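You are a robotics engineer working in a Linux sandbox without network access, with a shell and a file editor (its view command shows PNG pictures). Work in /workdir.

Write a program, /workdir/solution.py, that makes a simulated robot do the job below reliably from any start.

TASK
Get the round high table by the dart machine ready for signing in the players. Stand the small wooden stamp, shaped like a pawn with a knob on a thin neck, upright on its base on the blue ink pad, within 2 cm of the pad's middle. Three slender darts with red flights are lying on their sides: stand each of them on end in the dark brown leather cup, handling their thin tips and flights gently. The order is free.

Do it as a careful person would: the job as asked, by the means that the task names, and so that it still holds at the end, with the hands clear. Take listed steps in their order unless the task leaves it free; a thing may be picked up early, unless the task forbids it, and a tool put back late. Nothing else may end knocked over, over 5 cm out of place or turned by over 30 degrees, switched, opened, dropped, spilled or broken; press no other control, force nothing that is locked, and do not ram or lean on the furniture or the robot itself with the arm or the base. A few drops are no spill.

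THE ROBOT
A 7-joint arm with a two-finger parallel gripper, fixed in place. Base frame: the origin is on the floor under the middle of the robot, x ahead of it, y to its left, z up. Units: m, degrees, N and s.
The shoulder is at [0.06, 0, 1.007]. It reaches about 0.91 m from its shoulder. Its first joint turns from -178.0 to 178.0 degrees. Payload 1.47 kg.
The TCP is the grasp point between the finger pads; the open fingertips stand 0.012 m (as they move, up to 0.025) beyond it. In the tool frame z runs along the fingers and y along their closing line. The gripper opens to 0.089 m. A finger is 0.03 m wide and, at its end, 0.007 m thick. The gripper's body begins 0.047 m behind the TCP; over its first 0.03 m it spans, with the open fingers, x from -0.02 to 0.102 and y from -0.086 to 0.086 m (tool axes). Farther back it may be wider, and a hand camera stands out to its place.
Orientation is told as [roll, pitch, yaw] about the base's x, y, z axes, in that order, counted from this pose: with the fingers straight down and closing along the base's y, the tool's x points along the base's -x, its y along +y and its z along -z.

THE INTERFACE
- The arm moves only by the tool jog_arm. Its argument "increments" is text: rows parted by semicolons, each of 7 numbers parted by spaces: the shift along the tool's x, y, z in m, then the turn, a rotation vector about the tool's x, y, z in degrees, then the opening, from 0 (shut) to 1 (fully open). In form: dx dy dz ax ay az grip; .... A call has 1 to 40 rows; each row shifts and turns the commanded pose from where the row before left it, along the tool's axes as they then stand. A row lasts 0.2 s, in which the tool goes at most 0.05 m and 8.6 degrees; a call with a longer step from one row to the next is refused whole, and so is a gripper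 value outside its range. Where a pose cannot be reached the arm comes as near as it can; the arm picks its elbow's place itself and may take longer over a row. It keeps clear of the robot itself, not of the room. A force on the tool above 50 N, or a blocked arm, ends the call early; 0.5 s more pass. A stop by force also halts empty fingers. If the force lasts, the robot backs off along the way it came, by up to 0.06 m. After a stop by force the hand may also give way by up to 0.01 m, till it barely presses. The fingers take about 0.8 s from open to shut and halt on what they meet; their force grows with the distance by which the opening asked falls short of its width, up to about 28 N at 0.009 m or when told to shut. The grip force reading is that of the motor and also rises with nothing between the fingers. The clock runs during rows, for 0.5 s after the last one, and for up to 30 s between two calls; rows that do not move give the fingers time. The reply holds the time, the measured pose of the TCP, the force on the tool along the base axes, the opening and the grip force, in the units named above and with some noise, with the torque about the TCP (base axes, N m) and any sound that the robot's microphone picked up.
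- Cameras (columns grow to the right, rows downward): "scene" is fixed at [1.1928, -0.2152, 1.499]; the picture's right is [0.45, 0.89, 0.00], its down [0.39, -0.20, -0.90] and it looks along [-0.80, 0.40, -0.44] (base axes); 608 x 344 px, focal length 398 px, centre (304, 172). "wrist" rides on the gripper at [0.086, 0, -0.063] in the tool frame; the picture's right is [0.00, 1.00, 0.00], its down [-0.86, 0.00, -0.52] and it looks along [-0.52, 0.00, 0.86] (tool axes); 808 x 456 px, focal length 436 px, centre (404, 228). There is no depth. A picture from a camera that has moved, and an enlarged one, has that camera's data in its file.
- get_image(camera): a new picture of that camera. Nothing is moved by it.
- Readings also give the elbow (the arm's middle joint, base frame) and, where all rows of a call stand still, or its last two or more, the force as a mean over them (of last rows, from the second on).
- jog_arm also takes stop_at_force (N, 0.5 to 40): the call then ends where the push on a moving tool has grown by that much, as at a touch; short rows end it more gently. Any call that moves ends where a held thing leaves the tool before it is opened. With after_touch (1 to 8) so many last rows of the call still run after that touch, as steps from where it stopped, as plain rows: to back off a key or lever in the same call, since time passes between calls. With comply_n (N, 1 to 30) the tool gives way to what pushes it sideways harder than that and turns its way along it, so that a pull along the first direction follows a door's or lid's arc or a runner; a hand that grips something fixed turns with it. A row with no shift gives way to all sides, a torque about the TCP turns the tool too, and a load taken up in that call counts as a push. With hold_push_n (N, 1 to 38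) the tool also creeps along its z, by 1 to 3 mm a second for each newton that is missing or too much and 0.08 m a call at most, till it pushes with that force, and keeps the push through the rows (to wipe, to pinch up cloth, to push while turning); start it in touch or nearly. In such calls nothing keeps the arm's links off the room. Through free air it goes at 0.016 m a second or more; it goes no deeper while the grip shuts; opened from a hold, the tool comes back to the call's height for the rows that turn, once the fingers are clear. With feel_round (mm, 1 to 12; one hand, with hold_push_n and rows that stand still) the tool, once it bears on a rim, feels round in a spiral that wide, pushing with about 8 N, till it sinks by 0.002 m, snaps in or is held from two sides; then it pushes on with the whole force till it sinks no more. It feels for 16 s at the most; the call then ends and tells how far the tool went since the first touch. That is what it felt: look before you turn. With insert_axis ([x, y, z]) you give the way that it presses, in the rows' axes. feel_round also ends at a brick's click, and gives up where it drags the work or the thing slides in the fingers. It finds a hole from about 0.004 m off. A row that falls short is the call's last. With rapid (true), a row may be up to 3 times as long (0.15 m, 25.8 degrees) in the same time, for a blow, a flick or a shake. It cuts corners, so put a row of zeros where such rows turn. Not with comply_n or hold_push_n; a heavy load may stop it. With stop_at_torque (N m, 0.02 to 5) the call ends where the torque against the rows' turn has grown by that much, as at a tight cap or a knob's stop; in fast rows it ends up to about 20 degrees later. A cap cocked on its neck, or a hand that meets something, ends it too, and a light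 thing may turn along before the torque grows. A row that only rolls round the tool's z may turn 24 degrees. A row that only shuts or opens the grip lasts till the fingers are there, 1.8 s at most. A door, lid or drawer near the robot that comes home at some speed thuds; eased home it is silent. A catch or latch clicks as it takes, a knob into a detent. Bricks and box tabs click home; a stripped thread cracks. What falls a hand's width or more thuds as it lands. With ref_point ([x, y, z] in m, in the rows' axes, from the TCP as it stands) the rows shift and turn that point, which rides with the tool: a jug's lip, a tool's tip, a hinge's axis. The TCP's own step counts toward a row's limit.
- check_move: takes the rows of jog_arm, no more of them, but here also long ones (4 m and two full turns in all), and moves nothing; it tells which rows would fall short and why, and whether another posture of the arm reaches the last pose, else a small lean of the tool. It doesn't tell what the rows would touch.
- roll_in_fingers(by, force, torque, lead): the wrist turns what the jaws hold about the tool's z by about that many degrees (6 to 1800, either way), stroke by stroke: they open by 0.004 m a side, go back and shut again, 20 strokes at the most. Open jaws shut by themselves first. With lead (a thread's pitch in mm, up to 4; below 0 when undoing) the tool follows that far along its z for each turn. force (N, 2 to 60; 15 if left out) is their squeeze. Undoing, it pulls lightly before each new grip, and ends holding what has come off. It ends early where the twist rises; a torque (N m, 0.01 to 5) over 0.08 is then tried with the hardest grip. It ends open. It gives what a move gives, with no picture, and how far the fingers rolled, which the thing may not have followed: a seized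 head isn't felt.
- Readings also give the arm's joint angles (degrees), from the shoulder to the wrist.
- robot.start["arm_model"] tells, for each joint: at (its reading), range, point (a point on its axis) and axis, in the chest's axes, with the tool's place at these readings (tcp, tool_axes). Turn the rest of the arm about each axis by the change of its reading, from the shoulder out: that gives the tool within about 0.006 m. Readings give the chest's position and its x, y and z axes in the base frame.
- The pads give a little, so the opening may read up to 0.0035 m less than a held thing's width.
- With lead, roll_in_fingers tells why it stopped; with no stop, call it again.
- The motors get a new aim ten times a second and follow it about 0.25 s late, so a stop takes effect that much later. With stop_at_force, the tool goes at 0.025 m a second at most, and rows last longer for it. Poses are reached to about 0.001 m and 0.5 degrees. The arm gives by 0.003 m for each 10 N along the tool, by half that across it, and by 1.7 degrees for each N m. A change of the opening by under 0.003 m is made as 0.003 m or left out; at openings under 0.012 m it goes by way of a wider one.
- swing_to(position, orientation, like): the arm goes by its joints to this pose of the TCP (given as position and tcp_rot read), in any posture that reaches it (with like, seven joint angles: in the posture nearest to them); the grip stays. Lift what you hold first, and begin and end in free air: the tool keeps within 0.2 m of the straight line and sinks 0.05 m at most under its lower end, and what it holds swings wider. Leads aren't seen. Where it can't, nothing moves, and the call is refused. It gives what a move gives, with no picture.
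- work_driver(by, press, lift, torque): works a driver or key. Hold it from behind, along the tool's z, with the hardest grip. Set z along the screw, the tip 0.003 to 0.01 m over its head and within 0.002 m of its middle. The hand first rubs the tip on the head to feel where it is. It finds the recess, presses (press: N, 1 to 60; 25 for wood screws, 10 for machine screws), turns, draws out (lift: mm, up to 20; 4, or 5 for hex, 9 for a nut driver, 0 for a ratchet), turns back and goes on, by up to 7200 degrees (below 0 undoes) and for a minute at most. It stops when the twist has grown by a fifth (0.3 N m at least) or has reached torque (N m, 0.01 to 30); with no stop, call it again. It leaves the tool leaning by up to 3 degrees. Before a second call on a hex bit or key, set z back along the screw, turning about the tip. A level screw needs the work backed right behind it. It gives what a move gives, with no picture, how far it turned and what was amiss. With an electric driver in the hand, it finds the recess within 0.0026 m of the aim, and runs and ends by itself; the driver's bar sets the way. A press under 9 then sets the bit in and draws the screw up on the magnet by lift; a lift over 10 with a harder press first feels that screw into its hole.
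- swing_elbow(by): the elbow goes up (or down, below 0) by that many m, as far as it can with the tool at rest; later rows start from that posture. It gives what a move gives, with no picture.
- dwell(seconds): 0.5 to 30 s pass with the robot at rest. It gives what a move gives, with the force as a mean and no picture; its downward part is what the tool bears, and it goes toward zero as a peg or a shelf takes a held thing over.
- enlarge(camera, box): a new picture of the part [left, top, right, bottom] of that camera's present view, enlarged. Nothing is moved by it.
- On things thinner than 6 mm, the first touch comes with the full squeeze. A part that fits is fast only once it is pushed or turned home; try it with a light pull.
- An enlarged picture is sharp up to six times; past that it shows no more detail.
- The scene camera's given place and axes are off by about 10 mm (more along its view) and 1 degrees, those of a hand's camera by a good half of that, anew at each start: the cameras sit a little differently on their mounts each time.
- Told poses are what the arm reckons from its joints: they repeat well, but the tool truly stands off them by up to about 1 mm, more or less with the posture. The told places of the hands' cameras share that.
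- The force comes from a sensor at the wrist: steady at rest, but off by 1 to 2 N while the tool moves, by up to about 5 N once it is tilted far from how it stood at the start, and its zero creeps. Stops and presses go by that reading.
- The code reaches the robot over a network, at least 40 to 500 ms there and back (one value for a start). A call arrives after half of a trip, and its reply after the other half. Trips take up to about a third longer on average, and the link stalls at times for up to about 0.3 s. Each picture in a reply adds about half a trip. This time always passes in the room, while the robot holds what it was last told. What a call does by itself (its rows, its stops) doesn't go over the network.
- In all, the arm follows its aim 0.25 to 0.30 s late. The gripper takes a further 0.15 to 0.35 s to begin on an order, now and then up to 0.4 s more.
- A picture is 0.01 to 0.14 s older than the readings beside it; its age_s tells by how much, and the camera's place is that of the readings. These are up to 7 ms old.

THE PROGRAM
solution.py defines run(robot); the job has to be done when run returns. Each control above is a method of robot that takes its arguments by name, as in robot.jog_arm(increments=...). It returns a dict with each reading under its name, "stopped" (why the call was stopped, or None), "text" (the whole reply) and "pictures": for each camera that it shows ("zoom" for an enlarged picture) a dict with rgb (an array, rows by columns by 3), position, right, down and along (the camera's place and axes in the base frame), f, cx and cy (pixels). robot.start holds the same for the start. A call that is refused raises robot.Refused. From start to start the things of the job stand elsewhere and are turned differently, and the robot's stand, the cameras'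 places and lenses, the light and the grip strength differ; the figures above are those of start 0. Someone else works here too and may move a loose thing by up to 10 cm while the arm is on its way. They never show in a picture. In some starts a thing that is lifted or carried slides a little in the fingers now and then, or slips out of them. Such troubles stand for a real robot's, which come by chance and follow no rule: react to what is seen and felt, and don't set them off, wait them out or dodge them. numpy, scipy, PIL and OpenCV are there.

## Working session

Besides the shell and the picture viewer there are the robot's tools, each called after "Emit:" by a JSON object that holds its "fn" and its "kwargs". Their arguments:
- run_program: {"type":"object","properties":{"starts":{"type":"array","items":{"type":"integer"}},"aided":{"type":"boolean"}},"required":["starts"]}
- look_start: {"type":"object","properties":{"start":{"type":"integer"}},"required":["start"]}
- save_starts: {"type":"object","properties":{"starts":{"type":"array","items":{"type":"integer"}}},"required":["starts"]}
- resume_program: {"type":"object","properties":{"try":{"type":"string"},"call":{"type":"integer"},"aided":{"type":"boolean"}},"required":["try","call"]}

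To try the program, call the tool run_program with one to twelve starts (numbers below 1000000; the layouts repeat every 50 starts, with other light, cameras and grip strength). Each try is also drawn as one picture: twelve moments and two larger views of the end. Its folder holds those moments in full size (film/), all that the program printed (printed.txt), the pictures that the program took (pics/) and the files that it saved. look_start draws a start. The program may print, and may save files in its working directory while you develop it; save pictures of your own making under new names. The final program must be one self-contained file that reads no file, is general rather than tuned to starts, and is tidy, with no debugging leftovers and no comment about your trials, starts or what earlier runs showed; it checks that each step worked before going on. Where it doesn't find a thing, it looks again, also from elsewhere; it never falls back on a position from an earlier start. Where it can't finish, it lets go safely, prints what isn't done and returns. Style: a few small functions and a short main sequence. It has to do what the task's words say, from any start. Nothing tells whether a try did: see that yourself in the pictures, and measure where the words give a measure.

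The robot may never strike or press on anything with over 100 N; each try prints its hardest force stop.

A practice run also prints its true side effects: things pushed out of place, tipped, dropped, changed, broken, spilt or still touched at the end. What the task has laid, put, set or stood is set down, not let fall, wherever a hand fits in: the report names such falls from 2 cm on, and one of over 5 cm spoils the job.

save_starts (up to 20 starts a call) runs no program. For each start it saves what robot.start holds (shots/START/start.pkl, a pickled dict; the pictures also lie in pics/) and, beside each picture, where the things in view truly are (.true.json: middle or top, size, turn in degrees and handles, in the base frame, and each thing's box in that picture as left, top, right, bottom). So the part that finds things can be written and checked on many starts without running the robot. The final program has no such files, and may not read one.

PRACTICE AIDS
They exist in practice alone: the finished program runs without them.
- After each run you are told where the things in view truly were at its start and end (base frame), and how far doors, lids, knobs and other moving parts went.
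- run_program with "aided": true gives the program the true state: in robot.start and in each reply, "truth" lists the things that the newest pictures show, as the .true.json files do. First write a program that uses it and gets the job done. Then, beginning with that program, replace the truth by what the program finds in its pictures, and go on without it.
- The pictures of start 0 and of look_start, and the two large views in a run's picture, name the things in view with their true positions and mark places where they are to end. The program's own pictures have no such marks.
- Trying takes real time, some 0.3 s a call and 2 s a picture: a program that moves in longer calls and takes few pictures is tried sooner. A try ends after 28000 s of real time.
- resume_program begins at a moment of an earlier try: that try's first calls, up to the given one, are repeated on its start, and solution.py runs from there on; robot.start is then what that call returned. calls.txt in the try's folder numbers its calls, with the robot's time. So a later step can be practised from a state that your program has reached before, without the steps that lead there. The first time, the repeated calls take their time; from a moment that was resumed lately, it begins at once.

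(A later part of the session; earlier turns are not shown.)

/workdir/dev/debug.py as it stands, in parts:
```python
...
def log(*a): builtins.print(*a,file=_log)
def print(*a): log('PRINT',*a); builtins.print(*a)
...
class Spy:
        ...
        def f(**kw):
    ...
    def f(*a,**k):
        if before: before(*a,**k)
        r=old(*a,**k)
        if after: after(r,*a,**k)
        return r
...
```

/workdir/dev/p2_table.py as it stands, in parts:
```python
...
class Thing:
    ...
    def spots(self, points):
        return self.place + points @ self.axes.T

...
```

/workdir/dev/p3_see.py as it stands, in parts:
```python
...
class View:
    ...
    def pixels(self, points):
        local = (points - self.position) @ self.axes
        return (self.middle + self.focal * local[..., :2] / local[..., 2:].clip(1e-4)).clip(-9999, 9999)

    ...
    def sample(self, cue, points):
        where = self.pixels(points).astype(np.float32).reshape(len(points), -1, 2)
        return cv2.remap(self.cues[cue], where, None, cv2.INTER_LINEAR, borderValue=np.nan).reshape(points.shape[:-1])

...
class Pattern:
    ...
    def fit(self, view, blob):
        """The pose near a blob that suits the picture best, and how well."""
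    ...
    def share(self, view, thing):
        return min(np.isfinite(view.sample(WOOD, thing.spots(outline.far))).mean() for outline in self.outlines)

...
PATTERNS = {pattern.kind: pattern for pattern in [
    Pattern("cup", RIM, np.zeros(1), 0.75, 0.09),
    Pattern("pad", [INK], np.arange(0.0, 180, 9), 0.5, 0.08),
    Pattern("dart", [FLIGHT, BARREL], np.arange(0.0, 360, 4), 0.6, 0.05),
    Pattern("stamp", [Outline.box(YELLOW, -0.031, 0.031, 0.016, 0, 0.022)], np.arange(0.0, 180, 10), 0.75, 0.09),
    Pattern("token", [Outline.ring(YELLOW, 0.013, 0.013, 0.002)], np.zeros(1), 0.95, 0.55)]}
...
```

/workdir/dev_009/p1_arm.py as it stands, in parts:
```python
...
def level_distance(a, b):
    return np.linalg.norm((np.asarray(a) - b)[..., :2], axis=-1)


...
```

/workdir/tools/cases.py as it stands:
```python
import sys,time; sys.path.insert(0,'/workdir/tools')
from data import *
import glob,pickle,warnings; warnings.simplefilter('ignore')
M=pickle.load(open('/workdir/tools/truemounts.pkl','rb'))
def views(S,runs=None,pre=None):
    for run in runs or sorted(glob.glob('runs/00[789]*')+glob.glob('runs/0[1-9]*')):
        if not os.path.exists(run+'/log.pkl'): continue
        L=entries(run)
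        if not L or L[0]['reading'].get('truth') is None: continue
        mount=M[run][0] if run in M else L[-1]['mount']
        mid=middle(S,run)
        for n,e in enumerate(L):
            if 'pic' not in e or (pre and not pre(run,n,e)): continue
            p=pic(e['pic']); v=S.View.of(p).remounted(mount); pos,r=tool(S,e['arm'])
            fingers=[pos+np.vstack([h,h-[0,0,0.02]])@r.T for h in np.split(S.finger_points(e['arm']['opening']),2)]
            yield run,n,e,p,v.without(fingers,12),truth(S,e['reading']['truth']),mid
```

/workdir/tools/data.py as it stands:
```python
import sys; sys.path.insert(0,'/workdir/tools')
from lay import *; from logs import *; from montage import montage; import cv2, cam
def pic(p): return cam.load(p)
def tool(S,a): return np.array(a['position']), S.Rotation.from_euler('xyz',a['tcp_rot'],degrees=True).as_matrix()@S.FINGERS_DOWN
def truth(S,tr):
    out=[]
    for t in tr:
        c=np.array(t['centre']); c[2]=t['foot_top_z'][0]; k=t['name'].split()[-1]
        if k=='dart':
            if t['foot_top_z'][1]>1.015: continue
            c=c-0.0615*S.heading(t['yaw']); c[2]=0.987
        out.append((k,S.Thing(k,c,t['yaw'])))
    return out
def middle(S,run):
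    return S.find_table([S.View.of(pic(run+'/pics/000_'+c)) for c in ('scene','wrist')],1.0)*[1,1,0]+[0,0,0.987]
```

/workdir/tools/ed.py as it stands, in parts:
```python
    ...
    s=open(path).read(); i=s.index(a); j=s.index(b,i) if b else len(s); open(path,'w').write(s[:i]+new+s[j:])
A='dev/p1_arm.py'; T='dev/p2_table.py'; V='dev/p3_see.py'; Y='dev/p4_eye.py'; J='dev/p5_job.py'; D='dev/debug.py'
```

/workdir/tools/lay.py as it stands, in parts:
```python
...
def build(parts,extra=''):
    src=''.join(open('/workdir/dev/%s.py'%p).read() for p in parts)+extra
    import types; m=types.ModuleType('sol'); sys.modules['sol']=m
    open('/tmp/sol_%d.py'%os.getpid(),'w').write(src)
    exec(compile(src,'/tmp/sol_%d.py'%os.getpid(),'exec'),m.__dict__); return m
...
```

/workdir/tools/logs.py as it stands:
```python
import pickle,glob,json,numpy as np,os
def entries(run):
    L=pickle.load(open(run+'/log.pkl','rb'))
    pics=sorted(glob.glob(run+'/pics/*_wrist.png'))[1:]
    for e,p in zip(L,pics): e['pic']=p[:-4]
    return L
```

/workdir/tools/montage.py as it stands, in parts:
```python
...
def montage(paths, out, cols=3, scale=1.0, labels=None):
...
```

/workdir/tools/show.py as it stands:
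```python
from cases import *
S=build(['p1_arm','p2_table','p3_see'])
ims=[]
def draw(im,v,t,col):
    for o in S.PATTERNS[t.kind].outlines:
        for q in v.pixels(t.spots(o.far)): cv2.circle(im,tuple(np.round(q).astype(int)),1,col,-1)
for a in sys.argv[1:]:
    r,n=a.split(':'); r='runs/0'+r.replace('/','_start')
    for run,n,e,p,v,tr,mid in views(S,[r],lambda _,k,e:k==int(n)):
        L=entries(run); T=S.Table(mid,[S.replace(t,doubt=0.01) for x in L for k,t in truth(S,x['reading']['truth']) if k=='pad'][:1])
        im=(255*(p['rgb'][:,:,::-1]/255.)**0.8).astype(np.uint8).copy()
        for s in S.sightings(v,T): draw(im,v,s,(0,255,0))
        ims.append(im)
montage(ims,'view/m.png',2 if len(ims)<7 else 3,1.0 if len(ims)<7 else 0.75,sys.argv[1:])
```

View /workdir/view/m.png

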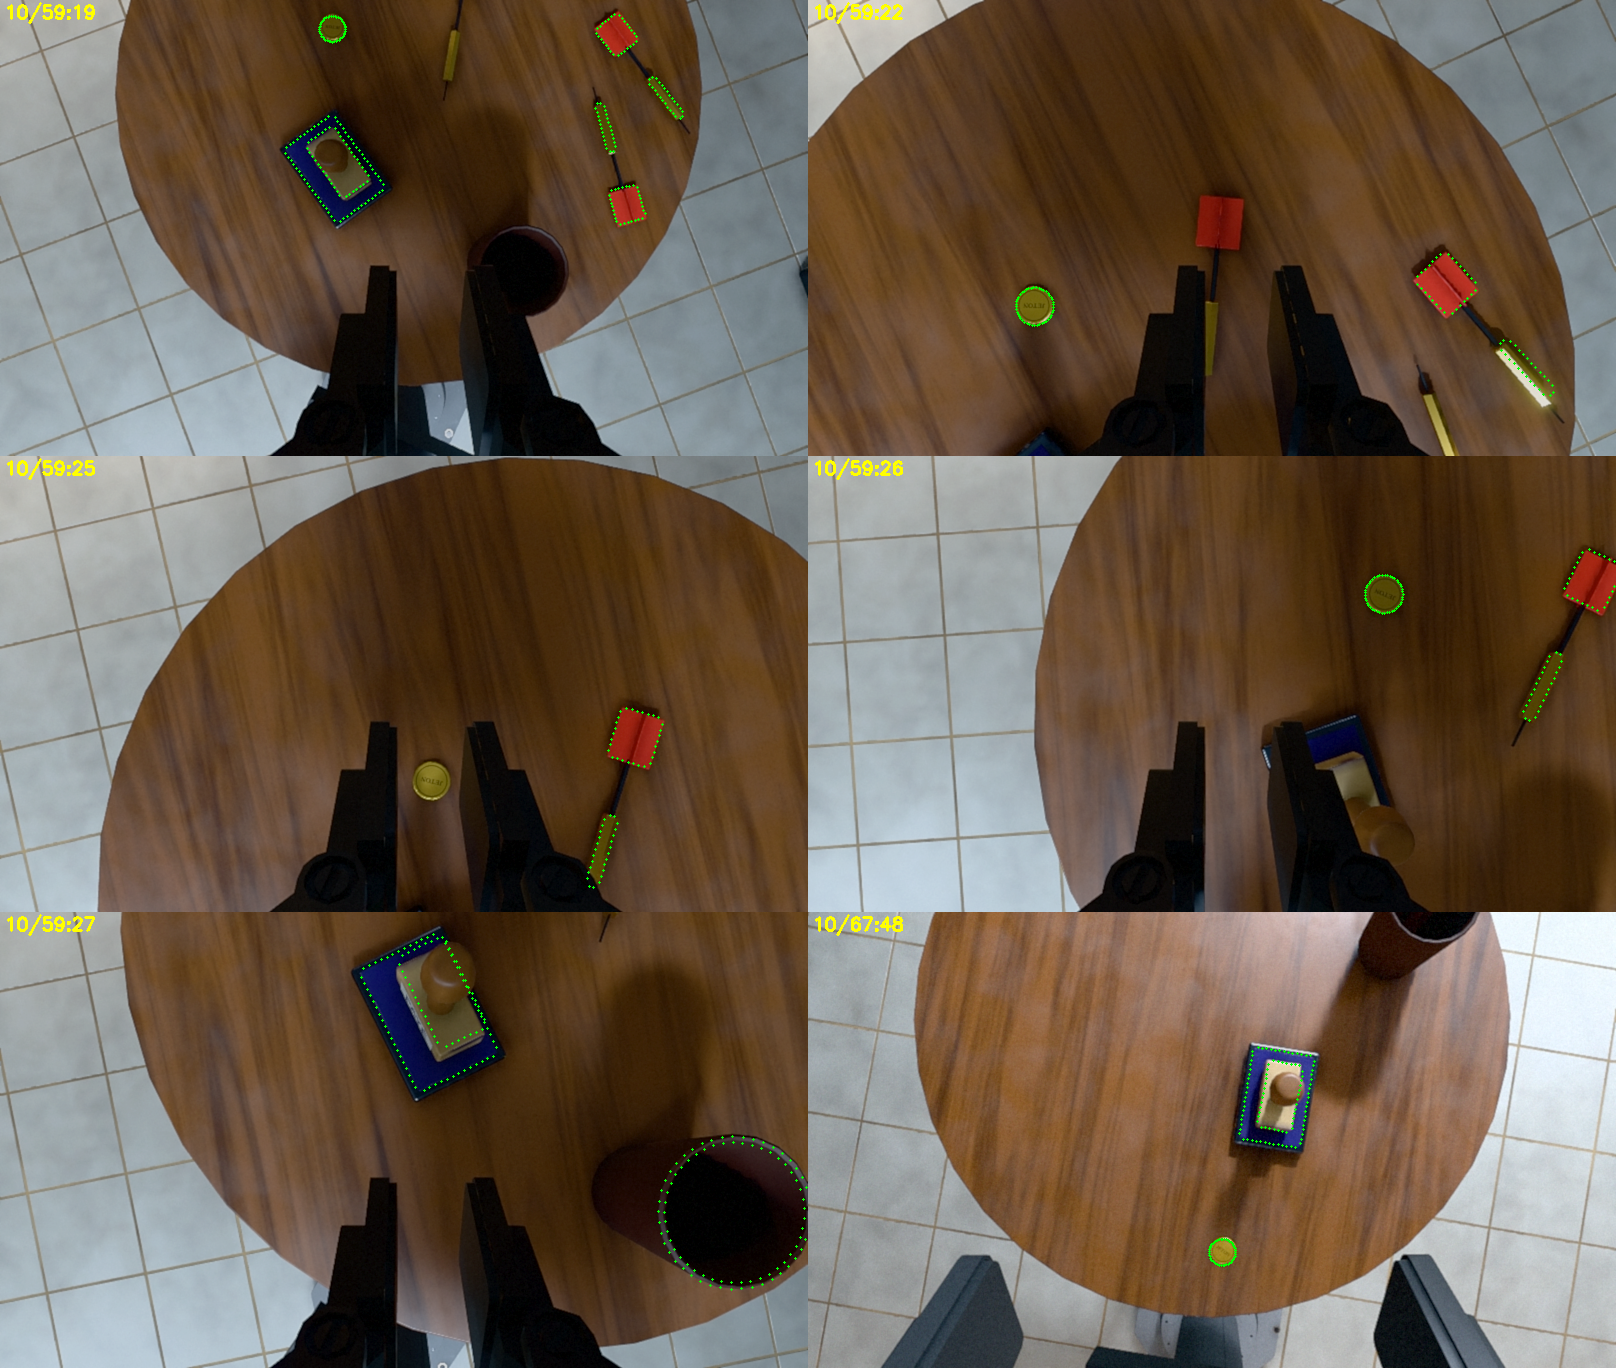

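```bash
cd /workdir && awk '/TAKE STAMP/{n++} n>=1&&n<=4' runs/010_start53/log.txt | grep -v -E 'seen (pad|dart|token|cup)' | cut -c1-190 | head -120; python3 tools/show.py 10/67:49 10/67:53
```

```text
TAKE STAMP [ 0.619 -0.075  0.987] 0.0
      25 swi t37.6 [0.5489, -0.0636, 1.1993] F[0.2, -0.2, 0.2] o0.0888 q[-7, -5, 0, 89, -2, 82, 9]  err [-0.7 -0.8  0.1]
      26 jog t39.2 [0.5499, -0.0623, 1.1994] F[-0.1, -0.1, -0.1] o0.0888 q[-7, -5, 0, 89, -2, 82, 9]  err [0.3 0.5 0.2]
   pic 9 call 27
    confirm stamp True [ 0.619 -0.075  0.987] 0 d0.26 e1.1
      28 jog t41.1 [0.5992, -0.0693, 1.0895] F[0.0, 0.0, -0.2] o0.0888 q[-7, 1, 0, 101, -2, 64, 10]  err [0.  0.1 0.3]
   pic 10 call 29
    confirm stamp True [ 0.619 -0.075  0.987] 0 d0.19 e1.5
      30 jog t42.8 [0.6185, -0.0749, 1.0613] F[-0.1, 0.0, -0.1] o0.06 q[-7, 5, 0, 100, -2, 60, 9]  err [-0.2 -0.2  0.1]
      31 jog t44.9 [0.6185, -0.0747, 1.0495] F[-0.1, 0.0, 0.2] o0.06 q[-7, 5, 0, 102, -2, 58, 9]  err [-0.2  0.   0.3]
      32 jog t46.8 [0.6185, -0.0747, 1.0497] F[-0.2, 0.0, 0.3] o0.0285 q[-7, 5, 0, 102, -2, 58, 9]  err [-0.2  0.   0.5]
      33 jog t48.2 [0.609, -0.0732, 1.0751] F[0.1, -0.1, -0.5] o0.0285 q[-7, 3, 0, 101, -2, 62, 9]  err [0.2 0.2 0.9]
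SET_STAMP_ON_PAD
      34 swi t50.1 [0.5596, -0.0451, 1.0808] F[-0.2, 0.0, -0.6] o0.0285 q[-3, 0, 2, 99, -8, 76, 62]  err [-0.   0.4 -0.2]
      35 swi t52.0 [0.5102, -0.0173, 1.0873] F[0.0, 0.0, -0.7] o0.0279 q[0, -1, 5, 98, -13, 89, 116]  err [-0.1  0.5  0.1]
   pic 11 call 36
    confirm pad True [ 0.499 -0.057  0.987] 84 d0.19 e3.5
      37 jog t53.6 [0.4998, -0.0568, 1.0828] F[0.5, 1.7, 7.5] o0.0279 q[-2, -4, 2, 102, -14, 86, 112]  err [1.3 0.7 5.6]
      38 jog t54.7 [0.4995, -0.0573, 1.083] F[-0.2, 0.5, 0.6] o0.0279 q[-2, -4, 2, 102, -14, 86, 112] stopped in row 3: the force on the tool changed by as much a err [-0.3 -0.5 33.2]
      39 jog t56.0 [0.4984, -0.0576, 1.0826] F[0.1, 0.0, -0.1] o0.0597 q[-2, -4, 2, 102, -14, 87, 112]  err [-1.1 -0.3 -0.4]
      40 jog t57.3 [0.503, -0.0451, 1.1304] F[0.0, 0.2, -0.3] o0.0597 q[-1, -1, 3, 92, -14, 95, 112]  err [-0.6 -0.  -0.9]
SURVEY
      41 swi t59.2 [0.4445, -0.0906, 1.2296] F[-0.2, 0.1, -0.2] o0.0597 q[-12, -20, 2, 97, -7, 90, 57]  err [ 0.2 -0.4 -0.2]
      42 swi t61.1 [0.3856, -0.1355, 1.3287] F[0.1, 0.0, -0.2] o0.0597 q[-22, -33, 0, 97, 0, 85, 0]  err [-0.2 -0.8 -0.2]
   pic 12 call 43
    seen stamp[0.510 -0.077 80 d0.46]e2.7
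      44 swi t63.3 [0.5985, -0.2226, 1.3242] F[0.0, -0.1, -0.2] o0.0597 q[-21, 5, -1, 66, 0, 73, 0]  err [-0.3  0.   0.2]
   pic 13 call 45
      46 swi t65.3 [0.5336, -0.1467, 1.2487] F[0.3, 0.4, -0.1] o0.0597 q[-15, -17, -2, 102, 0, 62, -1]  err [-0.3 -0.1 -0.2]
      47 swi t66.5 [0.4694, -0.0701, 1.1738] F[0.6, 0.2, -0.2] o0.0597 q[-10, -34, 0, 126, 0, 57, 0]  err [ 0.2  0.3 -0.1]
   pic 14 call 48
    seen stamp[0.511 -0.073 82 d0.26]e2.0 stamp[0.511 -0.073 82 d0.26]e2.0
      49 swi t68.3 [0.2998, -0.1847, 1.2797] F[0.0, -0.3, -0.1] o0.0597 q[-36, -46, -1, 113, -1, 82, 0]  err [-1.1 -0.2  0.8]
   pic 15 call 50
    seen stamp[0.510 -0.078 76 d0.59]e3.4
      51 swi t69.7 [0.3016, -0.185, 1.2284] F[0.1, -0.1, -0.1] o0.0597 q[-36, -51, -1, 125, -1, 75, 1]  err [ 0.3 -0.4 -0.5]
   pic 16 call 52
    seen stamp[0.513 -0.073 83 d0.58]e2.7
TABLE ['pad', 'dart', 'dart', 'dart', 'token', 'stamp', 'cup'] in_cup 0 flights 0 stands False cpu 12
TAKE STAMP [ 0.511 -0.073  1.   ] 0.0
      53 swi t72.5 [0.4414, -0.06, 1.2122] F[0.1, 0.1, -0.2] o0.0597 q[-8, -25, 0, 105, -2, 85, 7]  err [-0.  -0.3 -0. ]
      54 jog t74.5 [0.4414, -0.06, 1.2122] F[-0.1, 0.1, -0.2] o0.0885 q[-8, -25, 0, 105, -2, 85, 7]  err [-0.  -0.3 -0. ]
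   pic 17 call 55
    confirm stamp True [ 0.511 -0.073  1.   ] 82 d0.26 e2.0
      56 jog t76.3 [0.4909, -0.0675, 1.1022] F[-0.2, 0.3, 0.3] o0.0885 q[-8, -20, 0, 119, -2, 66, 8]  err [ 0.1  0.2 -0. ]
   pic 18 call 57
    confirm stamp False [ 0.511 -0.073  1.   ] 82 d0.26 e2.0
PRINT Starting the step anew: the stamp is no longer where it was.
      58 jog t77.6 [0.4702, -0.0646, 1.1525] F[0.1, 0.1, -0.2] o0.0885 q[-8, -23, 0, 114, -2, 74, 8]  err [-0.8  0.   0.3]
SURVEY
      59 swi t79.8 [0.3855, -0.1348, 1.3282] F[0.1, 0.1, -0.5] o0.0885 q[-21, -33, 0, 97, 0, 85, 0]  err [-0.3 -0.1 -0.7]
   pic 19 call 60
    seen stamp[0.510 -0.078 80 d0.46]e2.7
      61 swi t82.7 [0.5977, -0.2219, 1.325] F[0.1, 0.1, -0.5] o0.0885 q[-21, 4, -2, 67, 0, 73, 0]  err [-1.1  0.7  1. ]
   pic 20 call 62
      63 swi t85.4 [0.5342, -0.1472, 1.2489] F[0.1, 0.1, 0.0] o0.0885 q[-18, -17, 0, 102, 1, 62, -2]  err [ 0.7 -0.5 -0.7]
      64 swi t86.7 [0.4698, -0.0709, 1.1732] F[0.2, 0.2, -0.3] o0.0885 q[-9, -34, 0, 126, 0, 57, 0]  err [-0.1 -0.2 -0.7]
   pic 21 call 65
    seen stamp[0.511 -0.073 83 d0.26]e2.2 stamp[0.511 -0.073 83 d0.26]e2.0
      66 swi t88.6 [0.3017, -0.1839, 1.2293] F[0.1, 0.1, -0.2] o0.0885 q[-36, -51, 0, 125, 0, 75, 0]  err [0.1 0.2 0.4]
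   pic 22 call 67
    seen stamp[0.513 -0.073 82 d0.58]e2.8
TABLE ['pad', 'dart', 'dart', 'dart', 'token', 'stamp', 'cup'] in_cup 0 flights 0 stands False cpu 13
TAKE STAMP [ 0.511 -0.073  1.   ] 0.0
      68 swi t91.4 [0.4409, -0.0602, 1.2125] F[0.0, 0.2, -0.1] o0.0885 q[-8, -25, 0, 105, -2, 85, 7]  err [-0.6 -0.7  0.3]
      69 jog t93.0 [0.4416, -0.059, 1.2127] F[0.1, 0.1, -0.2] o0.0885 q[-8, -25, 0, 105, -2, 85, 8]  err [0.1 0.5 0.5]
   pic 23 call 70
    confirm stamp True [ 0.511 -0.073  1.   ] 83 d0.26 e2.2
      71 jog t94.7 [0.4905, -0.0676, 1.1016] F[0.1, -0.2, 0.5] o0.0885 q[-8, -20, 0, 120, -2, 66, 8]  err [-0.3 -0.1 -0.6]
   pic 24 call 72
    confirm stamp False [ 0.511 -0.073  1.   ] 83 d0.26 e2.2
PRINT Starting the step anew: the stamp is no longer where it was.
      73 jog t96.0 [0.4708, -0.0639, 1.1518] F[0.1, 0.1, -0.6] o0.0885 q[-8, -23, 0, 114, -2, 74, 8]  err [-0.3  0.5 -0.4]
SURVEY
      74 swi t98.0 [0.3868, -0.1342, 1.3283] F[-0.1, 0.4, -0.1] o0.0885 q[-22, -33, 0, 97, 0, 84, 0]  err [ 1.   0.5 -0.6]
   pic 25 call 75
    seen stamp[0.510 -0.077 81 d0.46]e2.3
      76 swi t100.9 [0.5984, -0.2221, 1.3253] F[0.3, 0.0, -0.5] o0.0885 q[-21, 5, -2, 66, 0, 73, 0]  err [-0.4  0.5  1.3]
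   pic 26 call 77
      78 swi t103.0 [0.5328, -0.1467, 1.251] F[0.0, -0.4, -0.5] o0.0885 q[-15, -18, -2, 102, 0, 62, -1]  err [-0.8 -0.7  1. ]
      79 swi t105.1 [0.4697, -0.0704, 1.1734] F[0.6, 0.2, -0.3] o0.0885 q[-10, -34, 0, 126, 0, 57, 0]  err [ 0.2 -0.2 -0.5]
   pic 27 call 80
    seen stamp[0.511 -0.072 83 d0.26]e2.6 stamp[0.511 -0.073 83 d0.26]e2.5
      81 swi t107.0 [0.3009, -0.1835, 1.2293] F[0.2, 0.0, -0.2] o0.0885 q[-37, -51, 0, 125, 0, 75, 0]  err [-0.2  0.4  0.4]
   pic 28 call 82
    seen stamp[0.513 -0.073 82 d0.58]e2.8
TABLE ['pad', 'dart', 'dart', 'dart', 'token', 'stamp', 'cup'] in_cup 0 flights 0 stands False cpu 15
TAKE STAMP [ 0.511 -0.072  1.   ] 0.0
      83 swi t109.2 [0.4417, -0.059, 1.2126] F[-0.1, 0.1, -0.6] o0.0885 q[-8, -25, 0, 105, -2, 85, 8]  err [0.4 0.2 0.4]
      84 jog t110.0 [0.4417, -0.0588, 1.2124] F[-0.1, 0.3, -0.4] o0.0885 q[-8, -25, 0, 105, -2, 85, 8]  err [0.4 0.4 0.2]
   pic 29 call 85
    confirm stamp True [ 0.511 -0.072  1.   ] 83 d0.26 e2.6
      86 jog t111.7 [0.4902, -0.0671, 1.1018] F[0.1, 0.1, -0.3] o0.0885 q[-8, -20, 0, 120, -2, 66, 8]  err [-0.5 -0.  -0.4]
   pic 30 call 87
    confirm stamp False [ 0.511 -0.072  1.   ] 83 d0.26 e2.6
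PRINT Starting the step anew: the stamp is no longer where it was.
      88 jog t113.1 [0.4702, -0.0639, 1.1526] F[0.2, 0.0, -0.4] o0.0885 q[-8, -23, 0, 114, -2, 74, 8]  err [-0.7  0.1  0.4]
SURVEY
      89 swi t115.0 [0.387, -0.1346, 1.3278] F[0.0, 0.3, -0.2] o0.0885 q[-22, -33, 0, 97, 0, 85, 0]  err [ 1.2  0.1 -1.1]
   pic 31 call 90
    seen stamp[0.510 -0.077 81 d0.46]e1.8
      91 swi t117.9 [0.5982, -0.2219, 1.325] F[0.2, 0.1, -0.2] o0.0885 q[-21, 5, -2, 66, 0, 73, 0]  err [-0.6  0.7  1. ]
   pic 32 call 92
      93 swi t120.7 [0.5334, -0.146, 1.2496] F[-0.2, 0.1, -0.1] o0.0885 q[-18, -17, 0, 102, 2, 62, -2]  err [-0.3 -0.2  0.1]
      94 swi t122.0 [0.4701, -0.0701, 1.1735] F[-0.1, 0.3, 0.2] o0.0885 q[-10, -34, 0, 126, 0, 57, 0]  err [ 0.4 -0.4 -0.4]
   pic 33 call 95
    seen stamp[0.511 -0.073 83 d0.25]e2.5 stamp[0.511 -0.072 83 d0.25]e2.6
      96 swi t123.8 [0.3013, -0.1848, 1.2287] F[0.3, 0.1, -0.3] o0.0885 q[-37, -52, 0, 125, 0, 75, 0]  err [-0.  -1.2 -0.2]
   pic 34 call 97
    seen stamp[0.512 -0.073 82 d0.58]e2.7
TABLE ['pad', 'dart', 'dart', 'dart', 'token', 'stamp', 'cup'] in_cup 0 flights 0 stands False cpu 17
```

View /workdir/view/m.png

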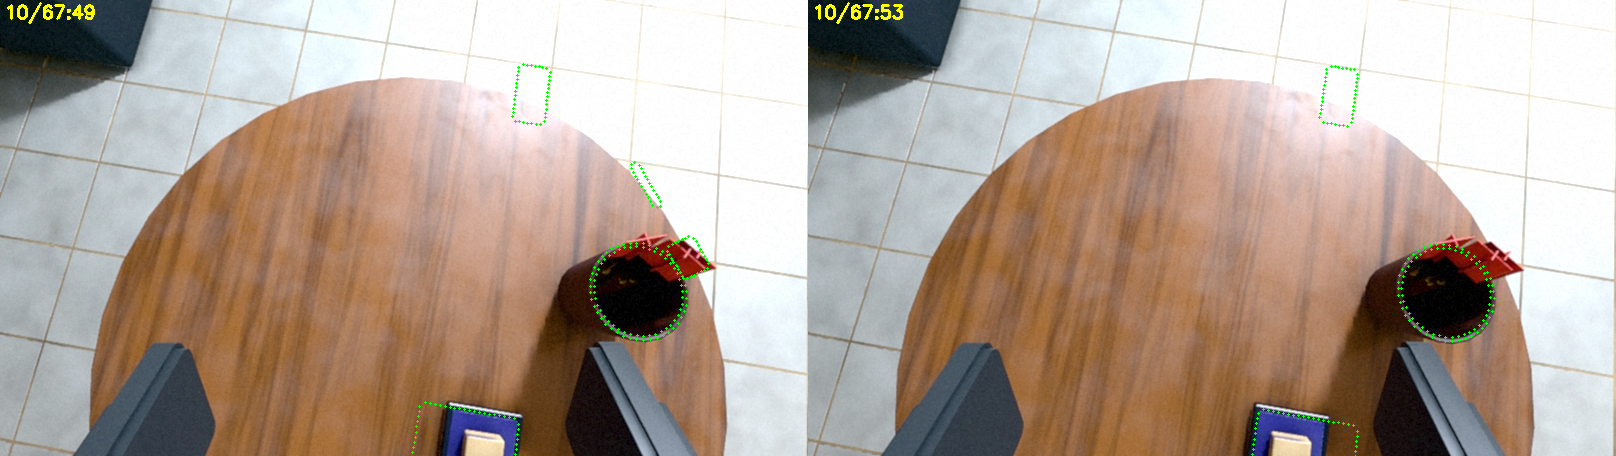

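```bash
cd /workdir && awk '/TAKE STAMP/{n++} n==5' runs/010_start53/log.txt | grep -v -E 'seen (pad|dart|token|cup)' | cut -c1-190 | head -30; python3 - <<'E'
import sys; sys.path.insert(0,'tools')
from logs import *; from montage import montage
L=entries('runs/010_start53')
for i in (10,11,12,14,18,36,37,38,39,40):
    print(i,[ (t['centre'],t['yaw'],t['foot_top_z'],{k:v for k,v in t.items() if k not in('name','centre','yaw','foot_top_z')}) for t in L[i]['reading']['truth'] if 'stamp' in t['name']])
ids=[10,11,14,18,37,39]
montage([L[i]['pic']+'.png' for i in ids],'view/m.png',cols=2,labels=ids)
E
```

```text
TAKE STAMP [ 0.511 -0.073  1.   ] 0.0
      98 swi t126.6 [0.4411, -0.0594, 1.2115] F[0.1, 0.2, -0.2] o0.0885 q[-8, -25, 0, 105, -2, 85, 7]  err [-0.2 -0.2 -0.7]
      99 jog t128.2 [0.4411, -0.0594, 1.2116] F[0.3, 0.2, -0.2] o0.0885 q[-8, -25, 0, 105, -2, 85, 7]  err [-0.2 -0.2 -0.6]
   pic 35 call 100
    confirm stamp True [ 0.511 -0.073  1.   ] 83 d0.25 e2.5
      101 jog t130.0 [0.4901, -0.0672, 1.1029] F[0.0, 0.1, 0.1] o0.0885 q[-8, -20, 0, 120, -2, 66, 8]  err [-0.5 -0.   0.7]
   pic 36 call 102
    confirm stamp True [ 0.507 -0.077  1.   ] 82 d0.19 e4.4
      103 jog t131.7 [0.5065, -0.077, 1.0739] F[0.0, 0.1, -0.1] o0.0597 q[-8, -17, -1, 121, -2, 61, 7]  err [-0.5 -0.3 -0.3]
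      104 jog t133.7 [0.5074, -0.0768, 1.0618] F[-0.1, -0.1, -0.1] o0.0597 q[-8, -17, -1, 123, -2, 59, 7]  err [ 0.4 -0.1 -0.4]
      105 jog t135.1 [0.5073, -0.0768, 1.062] F[0.1, 0.4, 0.4] o0.0279 q[-8, -17, -1, 123, -2, 59, 7]  err [ 0.3 -0.1 -0.2]
      106 jog t136.5 [0.4975, -0.075, 1.0875] F[0.1, 0.2, -0.9] o0.0285 q[-8, -19, -1, 121, -2, 63, 7]  err [0.4 0.  0.3]
SET_STAMP_ON_PAD
      107 swi t138.0 [0.4566, -0.0549, 1.0872] F[0.2, 0.2, -0.2] o0.0 q[-7, -27, 0, 128, -2, 65, 8] the held thing left the tool; the commanded pose is now the  err [ 0.3  0.2 -0. ]
PRINT Starting the step anew: the held thing left the fingers.
      108 jog t139.2 [0.4369, -0.0518, 1.1369] F[0.1, 0.1, -0.2] o0.0 q[-7, -30, 0, 122, -2, 74, 8]  err [ 0.1  0.4 -0.3]
SURVEY
      109 swi t140.6 [0.3852, -0.1346, 1.3291] F[-0.1, 0.1, -0.4] o0.0 q[-22, -33, 0, 97, 0, 85, 0]  err [-0.6  0.1  0.2]
   pic 37 call 110
      111 swi t142.8 [0.598, -0.2225, 1.3249] F[0.1, -0.2, 0.3] o0.0 q[-21, 5, -2, 66, 0, 73, 0]  err [-0.8  0.1  0.9]
   pic 38 call 112
      113 swi t144.9 [0.4499, -0.2031, 1.2765] F[0.0, -0.2, -0.4] o0.0 q[-29, -26, 2, 104, 0, 68, 2]  err [ 0.4  0.2 -0.1]
      114 swi t146.2 [0.3009, -0.184, 1.2292] F[0.1, -0.2, -0.2] o0.0 q[-36, -52, 0, 125, -1, 75, 0]  err [-0.5  0.1  0.3]
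   pic 39 call 115
      116 swi t148.8 [0.4874, -0.1863, 1.2089] F[-0.1, -0.1, -0.4] o0.0 q[-27, -23, 4, 112, 0, 60, 4]  err [-0.3 -0.2 -0.1]
      117 swi t150.3 [0.6747, -0.1886, 1.1894] F[0.1, 0.0, -0.2] o0.0 q[-16, 11, -1, 78, 0, 59, 0]  err [ 0.  -0.6  0.5]
   pic 40 call 118
      119 swi t153.0 [0.5884, -0.0499, 1.1887] F[0.1, 0.1, -0.3] o0.0 q[-5, -12, 0, 105, 0, 55, 0]  err [ 0.3 -0.9 -0.2]
   pic 41 call 120
      121 swi t155.0 [0.4187, -0.0481, 1.1887] F[0.2, -0.1, -0.5] o0.0 q[-6, -44, -1, 129, -1, 64, 0]  err [ 0.4 -0.7 -0.2]
10 [([0.62, -0.074, 1.026], 180.0, [0.987, 1.065], {'size': [0.062, 0.032, 0.078], 'tilt': 0})]
11 [([0.511, -0.034, 1.046], 83.0, [1.003, 1.089], {'size': [0.062, 0.032, 0.078], 'tilt': 16})]
12 [([0.511, -0.075, 1.039], 83.0, [1.0, 1.078], {'size': [0.062, 0.032, 0.078], 'tilt': 0})]
14 [([0.511, -0.075, 1.039], 83.0, [1.0, 1.078], {'size': [0.062, 0.032, 0.078], 'tilt': 0})]
18 [([0.511, -0.075, 1.039], 83.0, [1.0, 1.078], {'size': [0.062, 0.032, 0.078], 'tilt': 0})]
36 [([0.511, -0.075, 1.039], 83.0, [1.0, 1.078], {'size': [0.062, 0.032, 0.078], 'tilt': 0})]
37 [([0.417, -0.053, 1.002], 83.0, [0.985, 1.02], {'size': [0.062, 0.032, 0.078], 'tilt': 92})]
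38 [([0.417, -0.053, 1.002], 83.0, [0.985, 1.02], {'size': [0.062, 0.032, 0.078], 'tilt': 92})]
39 [([0.417, -0.053, 1.002], 83.0, [0.985, 1.02], {'size': [0.062, 0.032, 0.078], 'tilt': 92})]
40 [([0.417, -0.053, 1.002], 83.0, [0.985, 1.02], {'size': [0.062, 0.032, 0.078], 'tilt': 92})]
```

View /workdir/view/m.png

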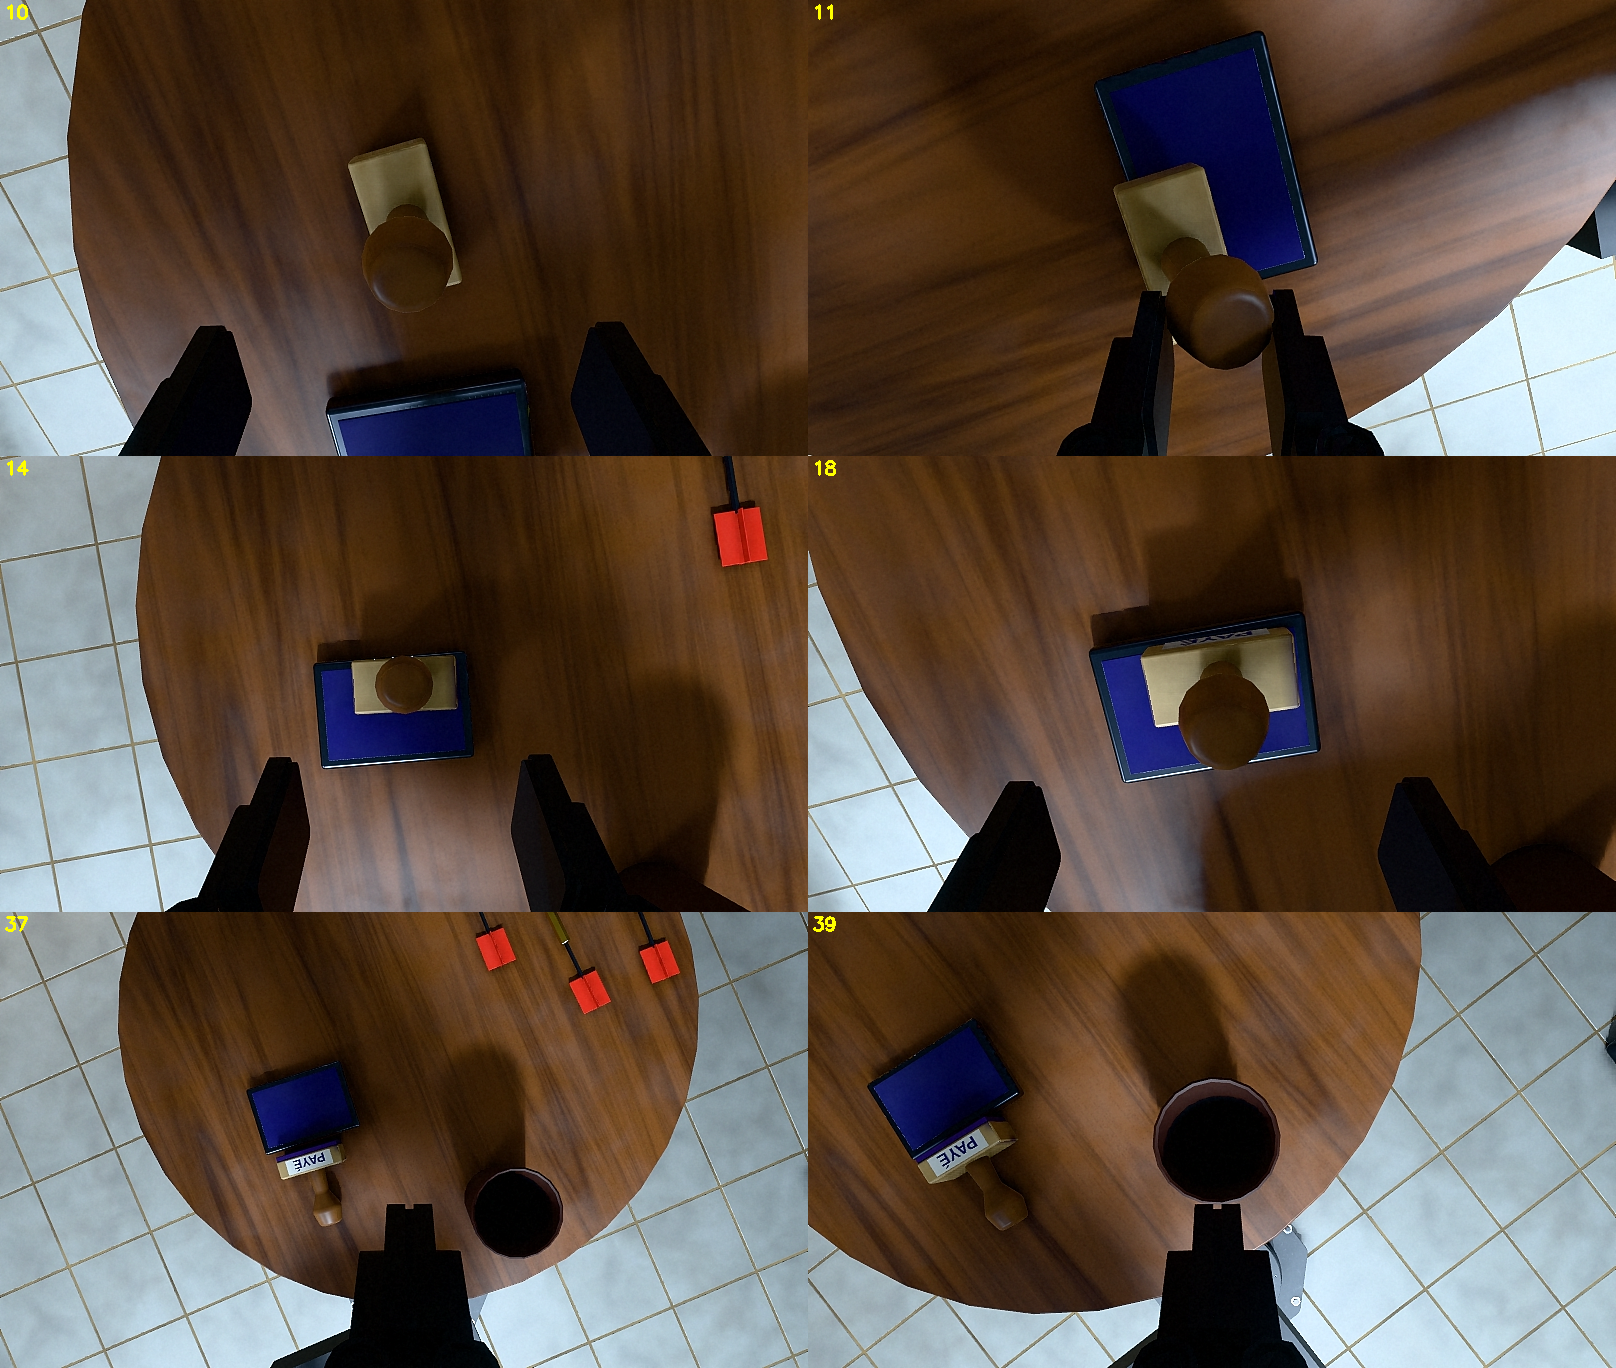

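```bash
cd /workdir && cat > tools/before.py <<'E'
import sys,re; sys.path.insert(0,'/workdir/tools')
from logs import *
pat=sys.argv[1]
for run in sys.argv[2:]:
    lines=open(run+'/log.txt').read().split('\n'); L=entries(run)
    for i,l in enumerate(lines):
        if pat in l:
            j=max(k for k in range(i) if lines[k].startswith('TAKE')); print('==',run)
            pics=[]
            for x in lines[j:i+1]:
                m=re.match(r'   pic (\d+)',x)
                if m: pics.append(int(m[1]))
                print(re.sub(r' q\[.*?\]','',x)[:150])
            for n in (pics[-1],pics[-1]+1,pics[-1]+2):
                if n<len(L): print('   truth',n,[(t['centre'],t['yaw'],t.get('tilt')) for t in L[n]['reading']['truth'] or [] if 'dart' in t['name'] and t['centre'][2]<1.04])
E
python3 tools/before.py 'missed the dart' runs/010_start{81,60,50,55,53}
```

```text
== runs/010_start81
TAKE DART [ 0.483 -0.314  0.988] 119 [7.4e-02 1.8e+02 5.0e+01]
      126 swi t182.9 [0.45, -0.0939, 1.1974] F[-0.1, 0.4, -0.3] o0.0175  err [ 0.2  0.1 -0.4]
      127 swi t184.3 [0.3711, -0.1615, 1.1663] F[0.6, 0.7, -0.7] o0.0175  err [0.4 0.1 0.2]
      128 jog t185.7 [0.3711, -0.1614, 1.1664] F[0.7, 0.6, -0.3] o0.0449  err [0.4 0.2 0.3]
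   pic 37 call 129
    confirm dart True [ 0.484 -0.311  0.988] 121 d0.31 e1.5
      130 jog t187.6 [0.4101, -0.1876, 1.0557] F[0.5, 0.8, -0.3] o0.0449  err [ 0.3  0.1 -0.4]
   pic 38 call 131
    confirm dart True [ 0.482 -0.311  0.988] 120 d0.18 e1.7
      132 jog t189.1 [0.441, -0.2403, 1.0279] F[0.4, 0.5, -0.4] o0.0175  err [ 0.1 -0.2 -0.2]
      133 jog t191.6 [0.4416, -0.2395, 1.015] F[0.2, 0.9, 0.2] o0.0175 stopped in row 9: the force on the tool changed by as much a err [ 0.7  0.6 10.
      134 jog t192.8 [0.4415, -0.2395, 1.015] F[0.3, 0.7, -0.3] o0.0  err [-0.1  0.   0. ]
      135 jog t194.2 [0.4415, -0.2395, 1.015] F[0.2, 0.8, -0.3] o0.018  err [-0.1  0.   0. ]
PRINT Starting the step anew: the fingers missed the dart.
   truth 38 [([0.44, -0.366, 0.992], 123.0, 0), ([0.451, -0.26, 0.992], 120.0, 0)]
   truth 39 [([0.44, -0.366, 0.992], 123.0, 0), ([0.488, -0.322, 0.992], 120.0, 0)]
   truth 40 [([0.44, -0.366, 0.992], 123.0, 0), ([0.488, -0.322, 0.992], 120.0, 0)]
== runs/010_start60
TAKE DART [0.64  0.196 0.987] 300 [ 0.03  0.   20.  ]
      183 swi t335.0 [0.5686, 0.0925, 1.1975] F[0.4, 0.0, 0.0] o0.0176  err [-0.6 -0.5 -0. ]
      184 swi t336.9 [0.5964, 0.1747, 1.1668] F[0.6, -0.2, -0.2] o0.0176  err [-0.  -0.3  0.9]
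      185 jog t338.5 [0.5959, 0.1741, 1.166] F[0.6, 0.0, -0.1] o0.0449  err [-0.5 -0.9  0.1]
   pic 52 call 186
    confirm dart True [0.648 0.2   0.987] 294 d0.29 e0.8
      187 jog t342.1 [0.6524, 0.1909, 1.0559] F[0.5, 0.0, 0.1] o0.0449  err [ 0.2 -0.6  0. ]
   pic 53 call 188
    confirm dart True [0.648 0.2   0.987] 294 d0.29 e0.8
      189 jog t344.6 [0.6631, 0.1666, 1.0284] F[0.7, 0.0, -0.1] o0.0176  err [-0.4  0.1  0.5]
      190 jog t346.4 [0.6634, 0.1668, 1.0247] F[0.6, -0.2, 0.5] o0.0176 stopped in row 5: the force on the tool changed by as much a err [-0.1  0.3 20
      191 jog t348.2 [0.6634, 0.167, 1.0248] F[0.4, 0.0, 0.5] o0.0  err [0.  0.2 0.1]
      192 jog t349.7 [0.6635, 0.167, 1.0257] F[1.2, 0.1, 2.2] o0.018  err [0.1 0.2 1. ]
PRINT Starting the step anew: the fingers missed the dart.
   truth 53 [([0.669, 0.142, 0.992], -60.0, 0)]
   truth 54 [([0.672, 0.143, 0.992], -60.0, 17)]
   truth 55 [([0.672, 0.143, 0.992], -60.0, 17)]
== runs/010_start50
TAKE DART [0.731 0.131 0.986] 102 [6.2e-02 2.1e+02 2.0e+01]
      208 swi t347.0 [0.5052, 0.0955, 1.1833] F[0.0, 0.3, -0.6] o0.089  err [ 0.3  0.6 -0.7]
      209 swi t348.7 [0.5815, 0.1441, 1.184] F[-0.1, 0.1, 0.0] o0.089  err [0.9 0.  0. ]
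      210 swi t350.9 [0.6562, 0.1933, 1.1643] F[-0.3, -0.4, 0.0] o0.089  err [-0.1  0.  -0.7]
      211 jog t352.8 [0.6569, 0.1936, 1.1644] F[-0.2, -0.1, 0.1] o0.0448  err [ 0.6  0.3 -0.6]
   pic 73 call 212
    confirm dart True [0.731 0.131 0.986] 102 d0.31 e1.7
      213 jog t356.0 [0.7042, 0.2076, 1.0552] F[-0.3, 0.2, -0.2] o0.0448  err [-0.2  0.8  0.2]
   pic 74 call 214
    confirm dart True [0.731 0.131 0.986] 102 d0.31 e1.7
      215 jog t357.8 [0.7223, 0.187, 1.0272] F[-0.3, 0.1, -0.1] o0.0378  err [-0.4  0.5  0.2]
      216 jog t360.5 [0.7228, 0.187, 1.0148] F[-0.5, -0.3, 0.8] o0.0378 stopped in row 10: the force on the tool changed by as much  err [ 0.1  0.5 11
      217 jog t361.5 [0.7225, 0.1872, 1.0199] F[-0.2, 0.2, -0.2] o0.0378  err [-0.3  0.2  0.1]
      218 jog t363.0 [0.7226, 0.1871, 1.02] F[-0.2, 0.0, -0.2] o0.0176  err [-0.2  0.1  0.2]
      219 jog t364.4 [0.7225, 0.1871, 1.0195] F[-0.4, 0.1, 0.7] o0.0176 stopped in row 3: the force on the tool changed by as much a err [-0.3  0.1  9
      220 jog t366.0 [0.7228, 0.1871, 1.0212] F[-0.2, -0.2, 2.4] o0.0  err [0.3 0.  1.7]
      221 jog t367.7 [0.7228, 0.1873, 1.0192] F[-0.2, -0.1, -0.1] o0.0179  err [ 0.3  0.2 -0.3]
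PRINT Starting the step anew: the fingers missed the dart.
   truth 74 [([0.717, 0.192, 0.992], 102.0, 0)]
   truth 75 [([0.72, 0.194, 0.992], 109.0, 17)]
   truth 76 [([0.72, 0.194, 0.992], 109.0, 17)]
== runs/010_start55
TAKE DART [0.424 0.158 0.986] 182 [7.4e-02 1.8e+02 5.0e+01]
      51 swi t81.5 [0.2364, 0.1275, 1.1631] F[2.7, 1.7, -0.7] o0.0596  err [-0.5 -0.1 -0.5]
      52 jog t82.9 [0.2364, 0.1274, 1.1632] F[2.7, 1.7, -0.7] o0.0448  err [-0.5 -0.2 -0.4]
   pic 17 call 53
    confirm dart True [0.424 0.158 0.986] 183 d0.31 e0.5
      54 jog t85.2 [0.2801, 0.1504, 1.0536] F[2.1, 1.6, -0.6] o0.0448  err [-0.2 -0.3  0. ]
   pic 18 call 55
    confirm dart True [0.425 0.156 0.986] 182 d0.18 e18.8
      56 jog t87.0 [0.3425, 0.1526, 1.0248] F[2.5, 1.4, -1.2] o0.0176  err [ 0.  -0.2 -0.8]
      57 jog t88.6 [0.3425, 0.153, 1.0229] F[2.4, 1.6, 0.4] o0.0176 stopped in row 4: the force on the tool changed by as much a err [ 0.   0.2 21.3]
      58 jog t90.0 [0.3425, 0.1531, 1.0229] F[2.3, 2.1, -0.2] o0.0  err [0.  0.1 0. ]
      59 jog t91.4 [0.3425, 0.1531, 1.023] F[2.4, 2.0, -0.2] o0.018  err [0.  0.1 0.1]
PRINT Starting the step anew: the fingers missed the dart.
   truth 18 [([0.515, 0.195, 0.992], 59.0, 0), ([0.345, 0.157, 0.992], -178.0, 0), ([0.383, 0.1, 0.992], 178.0, 0)]
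   truth 19 [([0.515, 0.195, 0.992], 59.0, 0), ([0.293, 0.166, 0.992], -177.0, 17), ([0.383, 0.1, 0.992], 178.0, 0)]
   truth 20 [([0.515, 0.195, 0.992], 59.0, 0), ([0.293, 0.166, 0.992], -177.0, 17), ([0.383, 0.1, 0.992], 178.0, 0)]
== runs/010_start55
TAKE DART [0.486 0.144 0.986] 60 [ 0.03  0.   20.  ]
      146 swi t236.5 [0.4435, 0.1339, 1.1639] F[-0.2, 0.8, -0.2] o0.0888  err [-0.4  0.3 -0.2]
      147 jog t238.3 [0.4434, 0.1339, 1.1638] F[-0.2, 1.0, -0.3] o0.0452  err [-0.5  0.3 -0.3]
   pic 45 call 148
    confirm dart True [0.486 0.144 0.986] 60 d0.62 e3.0
      149 jog t241.3 [0.4906, 0.1516, 1.0543] F[-0.3, 0.7, 0.1] o0.0452  err [ 0.2 -0.4  0.2]
   pic 46 call 150
    confirm dart True [0.49  0.141 0.986] 63 d0.23 e1.8
      151 jog t243.6 [0.5063, 0.1731, 1.0262] F[-0.1, 0.9, -0.3] o0.018  err [-0.2 -0.2  0.1]
      152 jog t245.5 [0.5064, 0.1731, 1.0209] F[-0.1, 1.3, -0.3] o0.018 stopped in row 6: the force on the tool changed by as much a err [-0.1 -0.2 18
      153 jog t247.1 [0.5069, 0.1729, 1.024] F[-0.2, 1.0, 3.4] o0.0  err [ 0.5 -0.2  3.1]
      154 jog t248.5 [0.5072, 0.173, 1.0209] F[-0.3, 1.1, -0.4] o0.018  err [ 0.8 -0.1  0. ]
PRINT Starting the step anew: the fingers missed the dart.
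   truth 46 [([0.515, 0.195, 0.992], 59.0, 0)]
   truth 47 [([0.518, 0.194, 0.992], 63.0, 17)]
   truth 48 [([0.518, 0.194, 0.992], 63.0, 17)]
== runs/010_start53
TAKE DART [ 0.643 -0.231  0.987] 141 [7.4e-02 1.8e+02 4.5e+01]
      567 swi t736.0 [0.4898, -0.1288, 1.1657] F[0.2, -0.6, -0.6] o0.0177  err [-0.1 -0.8 -0.2]
      568 jog t737.2 [0.4898, -0.1287, 1.1657] F[0.3, -0.6, -0.6] o0.0447  err [-0.1 -0.7 -0.2]
   pic 195 call 569
    confirm dart True [ 0.643 -0.231  0.987] 141 d0.31 e0.6
      570 jog t739.1 [0.5359, -0.1453, 1.056] F[0.3, -0.6, -0.2] o0.0447  err [-0.3  0.   0.1]
   pic 196 call 571
    confirm dart True [ 0.643 -0.231  0.987] 141 d0.18 e0.7
      572 jog t741.3 [0.5808, -0.1798, 1.0287] F[0.3, -0.3, -0.4] o0.0177  err [0.2 1.2 0.8]
      573 jog t743.7 [0.5805, -0.1805, 1.0159] F[0.1, -0.3, 0.5] o0.0177 stopped in row 9: the force on the tool changed by as much a err [-0.1  0.5 1
      574 jog t744.9 [0.5805, -0.1805, 1.0159] F[0.4, -0.4, -0.2] o0.0  err [0. 0. 0.]
      575 jog t746.3 [0.5805, -0.1805, 1.0159] F[0.4, -0.3, -0.2] o0.018  err [0. 0. 0.]
PRINT Starting the step anew: the fingers missed the dart.
   truth 196 [([0.595, -0.192, 0.992], 141.0, 0)]
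   truth 197 [([0.656, -0.166, 0.992], 153.0, 17)]
   truth 198 [([0.656, -0.166, 0.992], 153.0, 17)]
```

```bash
cd /workdir && cat > tools/zoomd.py <<'E'
from cases import *
S=build(['p1_arm','p2_table','p3_see'])
ims=[];labs=[]
for a in sys.argv[1:]:
    r,n=a.split(':'); r='runs/0'+r.replace('/','_start')
    for run,n,e,p,v,tr,mid in views(S,[r],lambda _,k,e:k==int(n)):
        ds=[t for k,t in tr if k=='dart']; P=S.PATTERNS['dart']
        fits=[P.fit(v,t.mark)[1] for t in ds]; i=np.argmax([S.level_distance(f.place,t.place)*(P.share(v,t)>0.3) for f,t in zip(fits,ds)]); t,f=ds[i],fits[i]
        g=t.spots(np.stack([*np.meshgrid(np.arange(-.03,.13,.0003),np.arange(-.025,.025,.0003)),],-1)@np.eye(3)[:2]+0.005*S.UP)
        rgb=cv2.remap(p['rgb'],v.pixels(g).astype(np.float32),None,1)[:,:,::-1].copy()
        cue=np.dstack([np.nan_to_num(v.sample(1,g),nan=.3)*255,np.nan_to_num(v.sample(1,g),nan=0)*255,np.nan_to_num(np.maximum(v.sample(0,g),v.sample(1,g)))*255]).astype(np.uint8)
        for o in P.outlines:
            for q in (f.spots(o.far)-t.place)@t.axes: cv2.circle(cue,(int((q[0]+.03)/.0003),int((q[1]+.025)/.0003)),2,(0,255,0),-1)
        ims+=[np.vstack([rgb,cue])]; labs+=[a+' %.1f'%(1000*S.level_distance(f.place,t.place))]
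montage(ims,'view/m.png',3,1.0,labs)
E
python3 tools/zoomd.py 10/60:52 10/60:53 10/55:46 10/55:45 10/59:22 10/50:74 07/0:1 10/50:33 10/67:16
```

```text
(no output)
```

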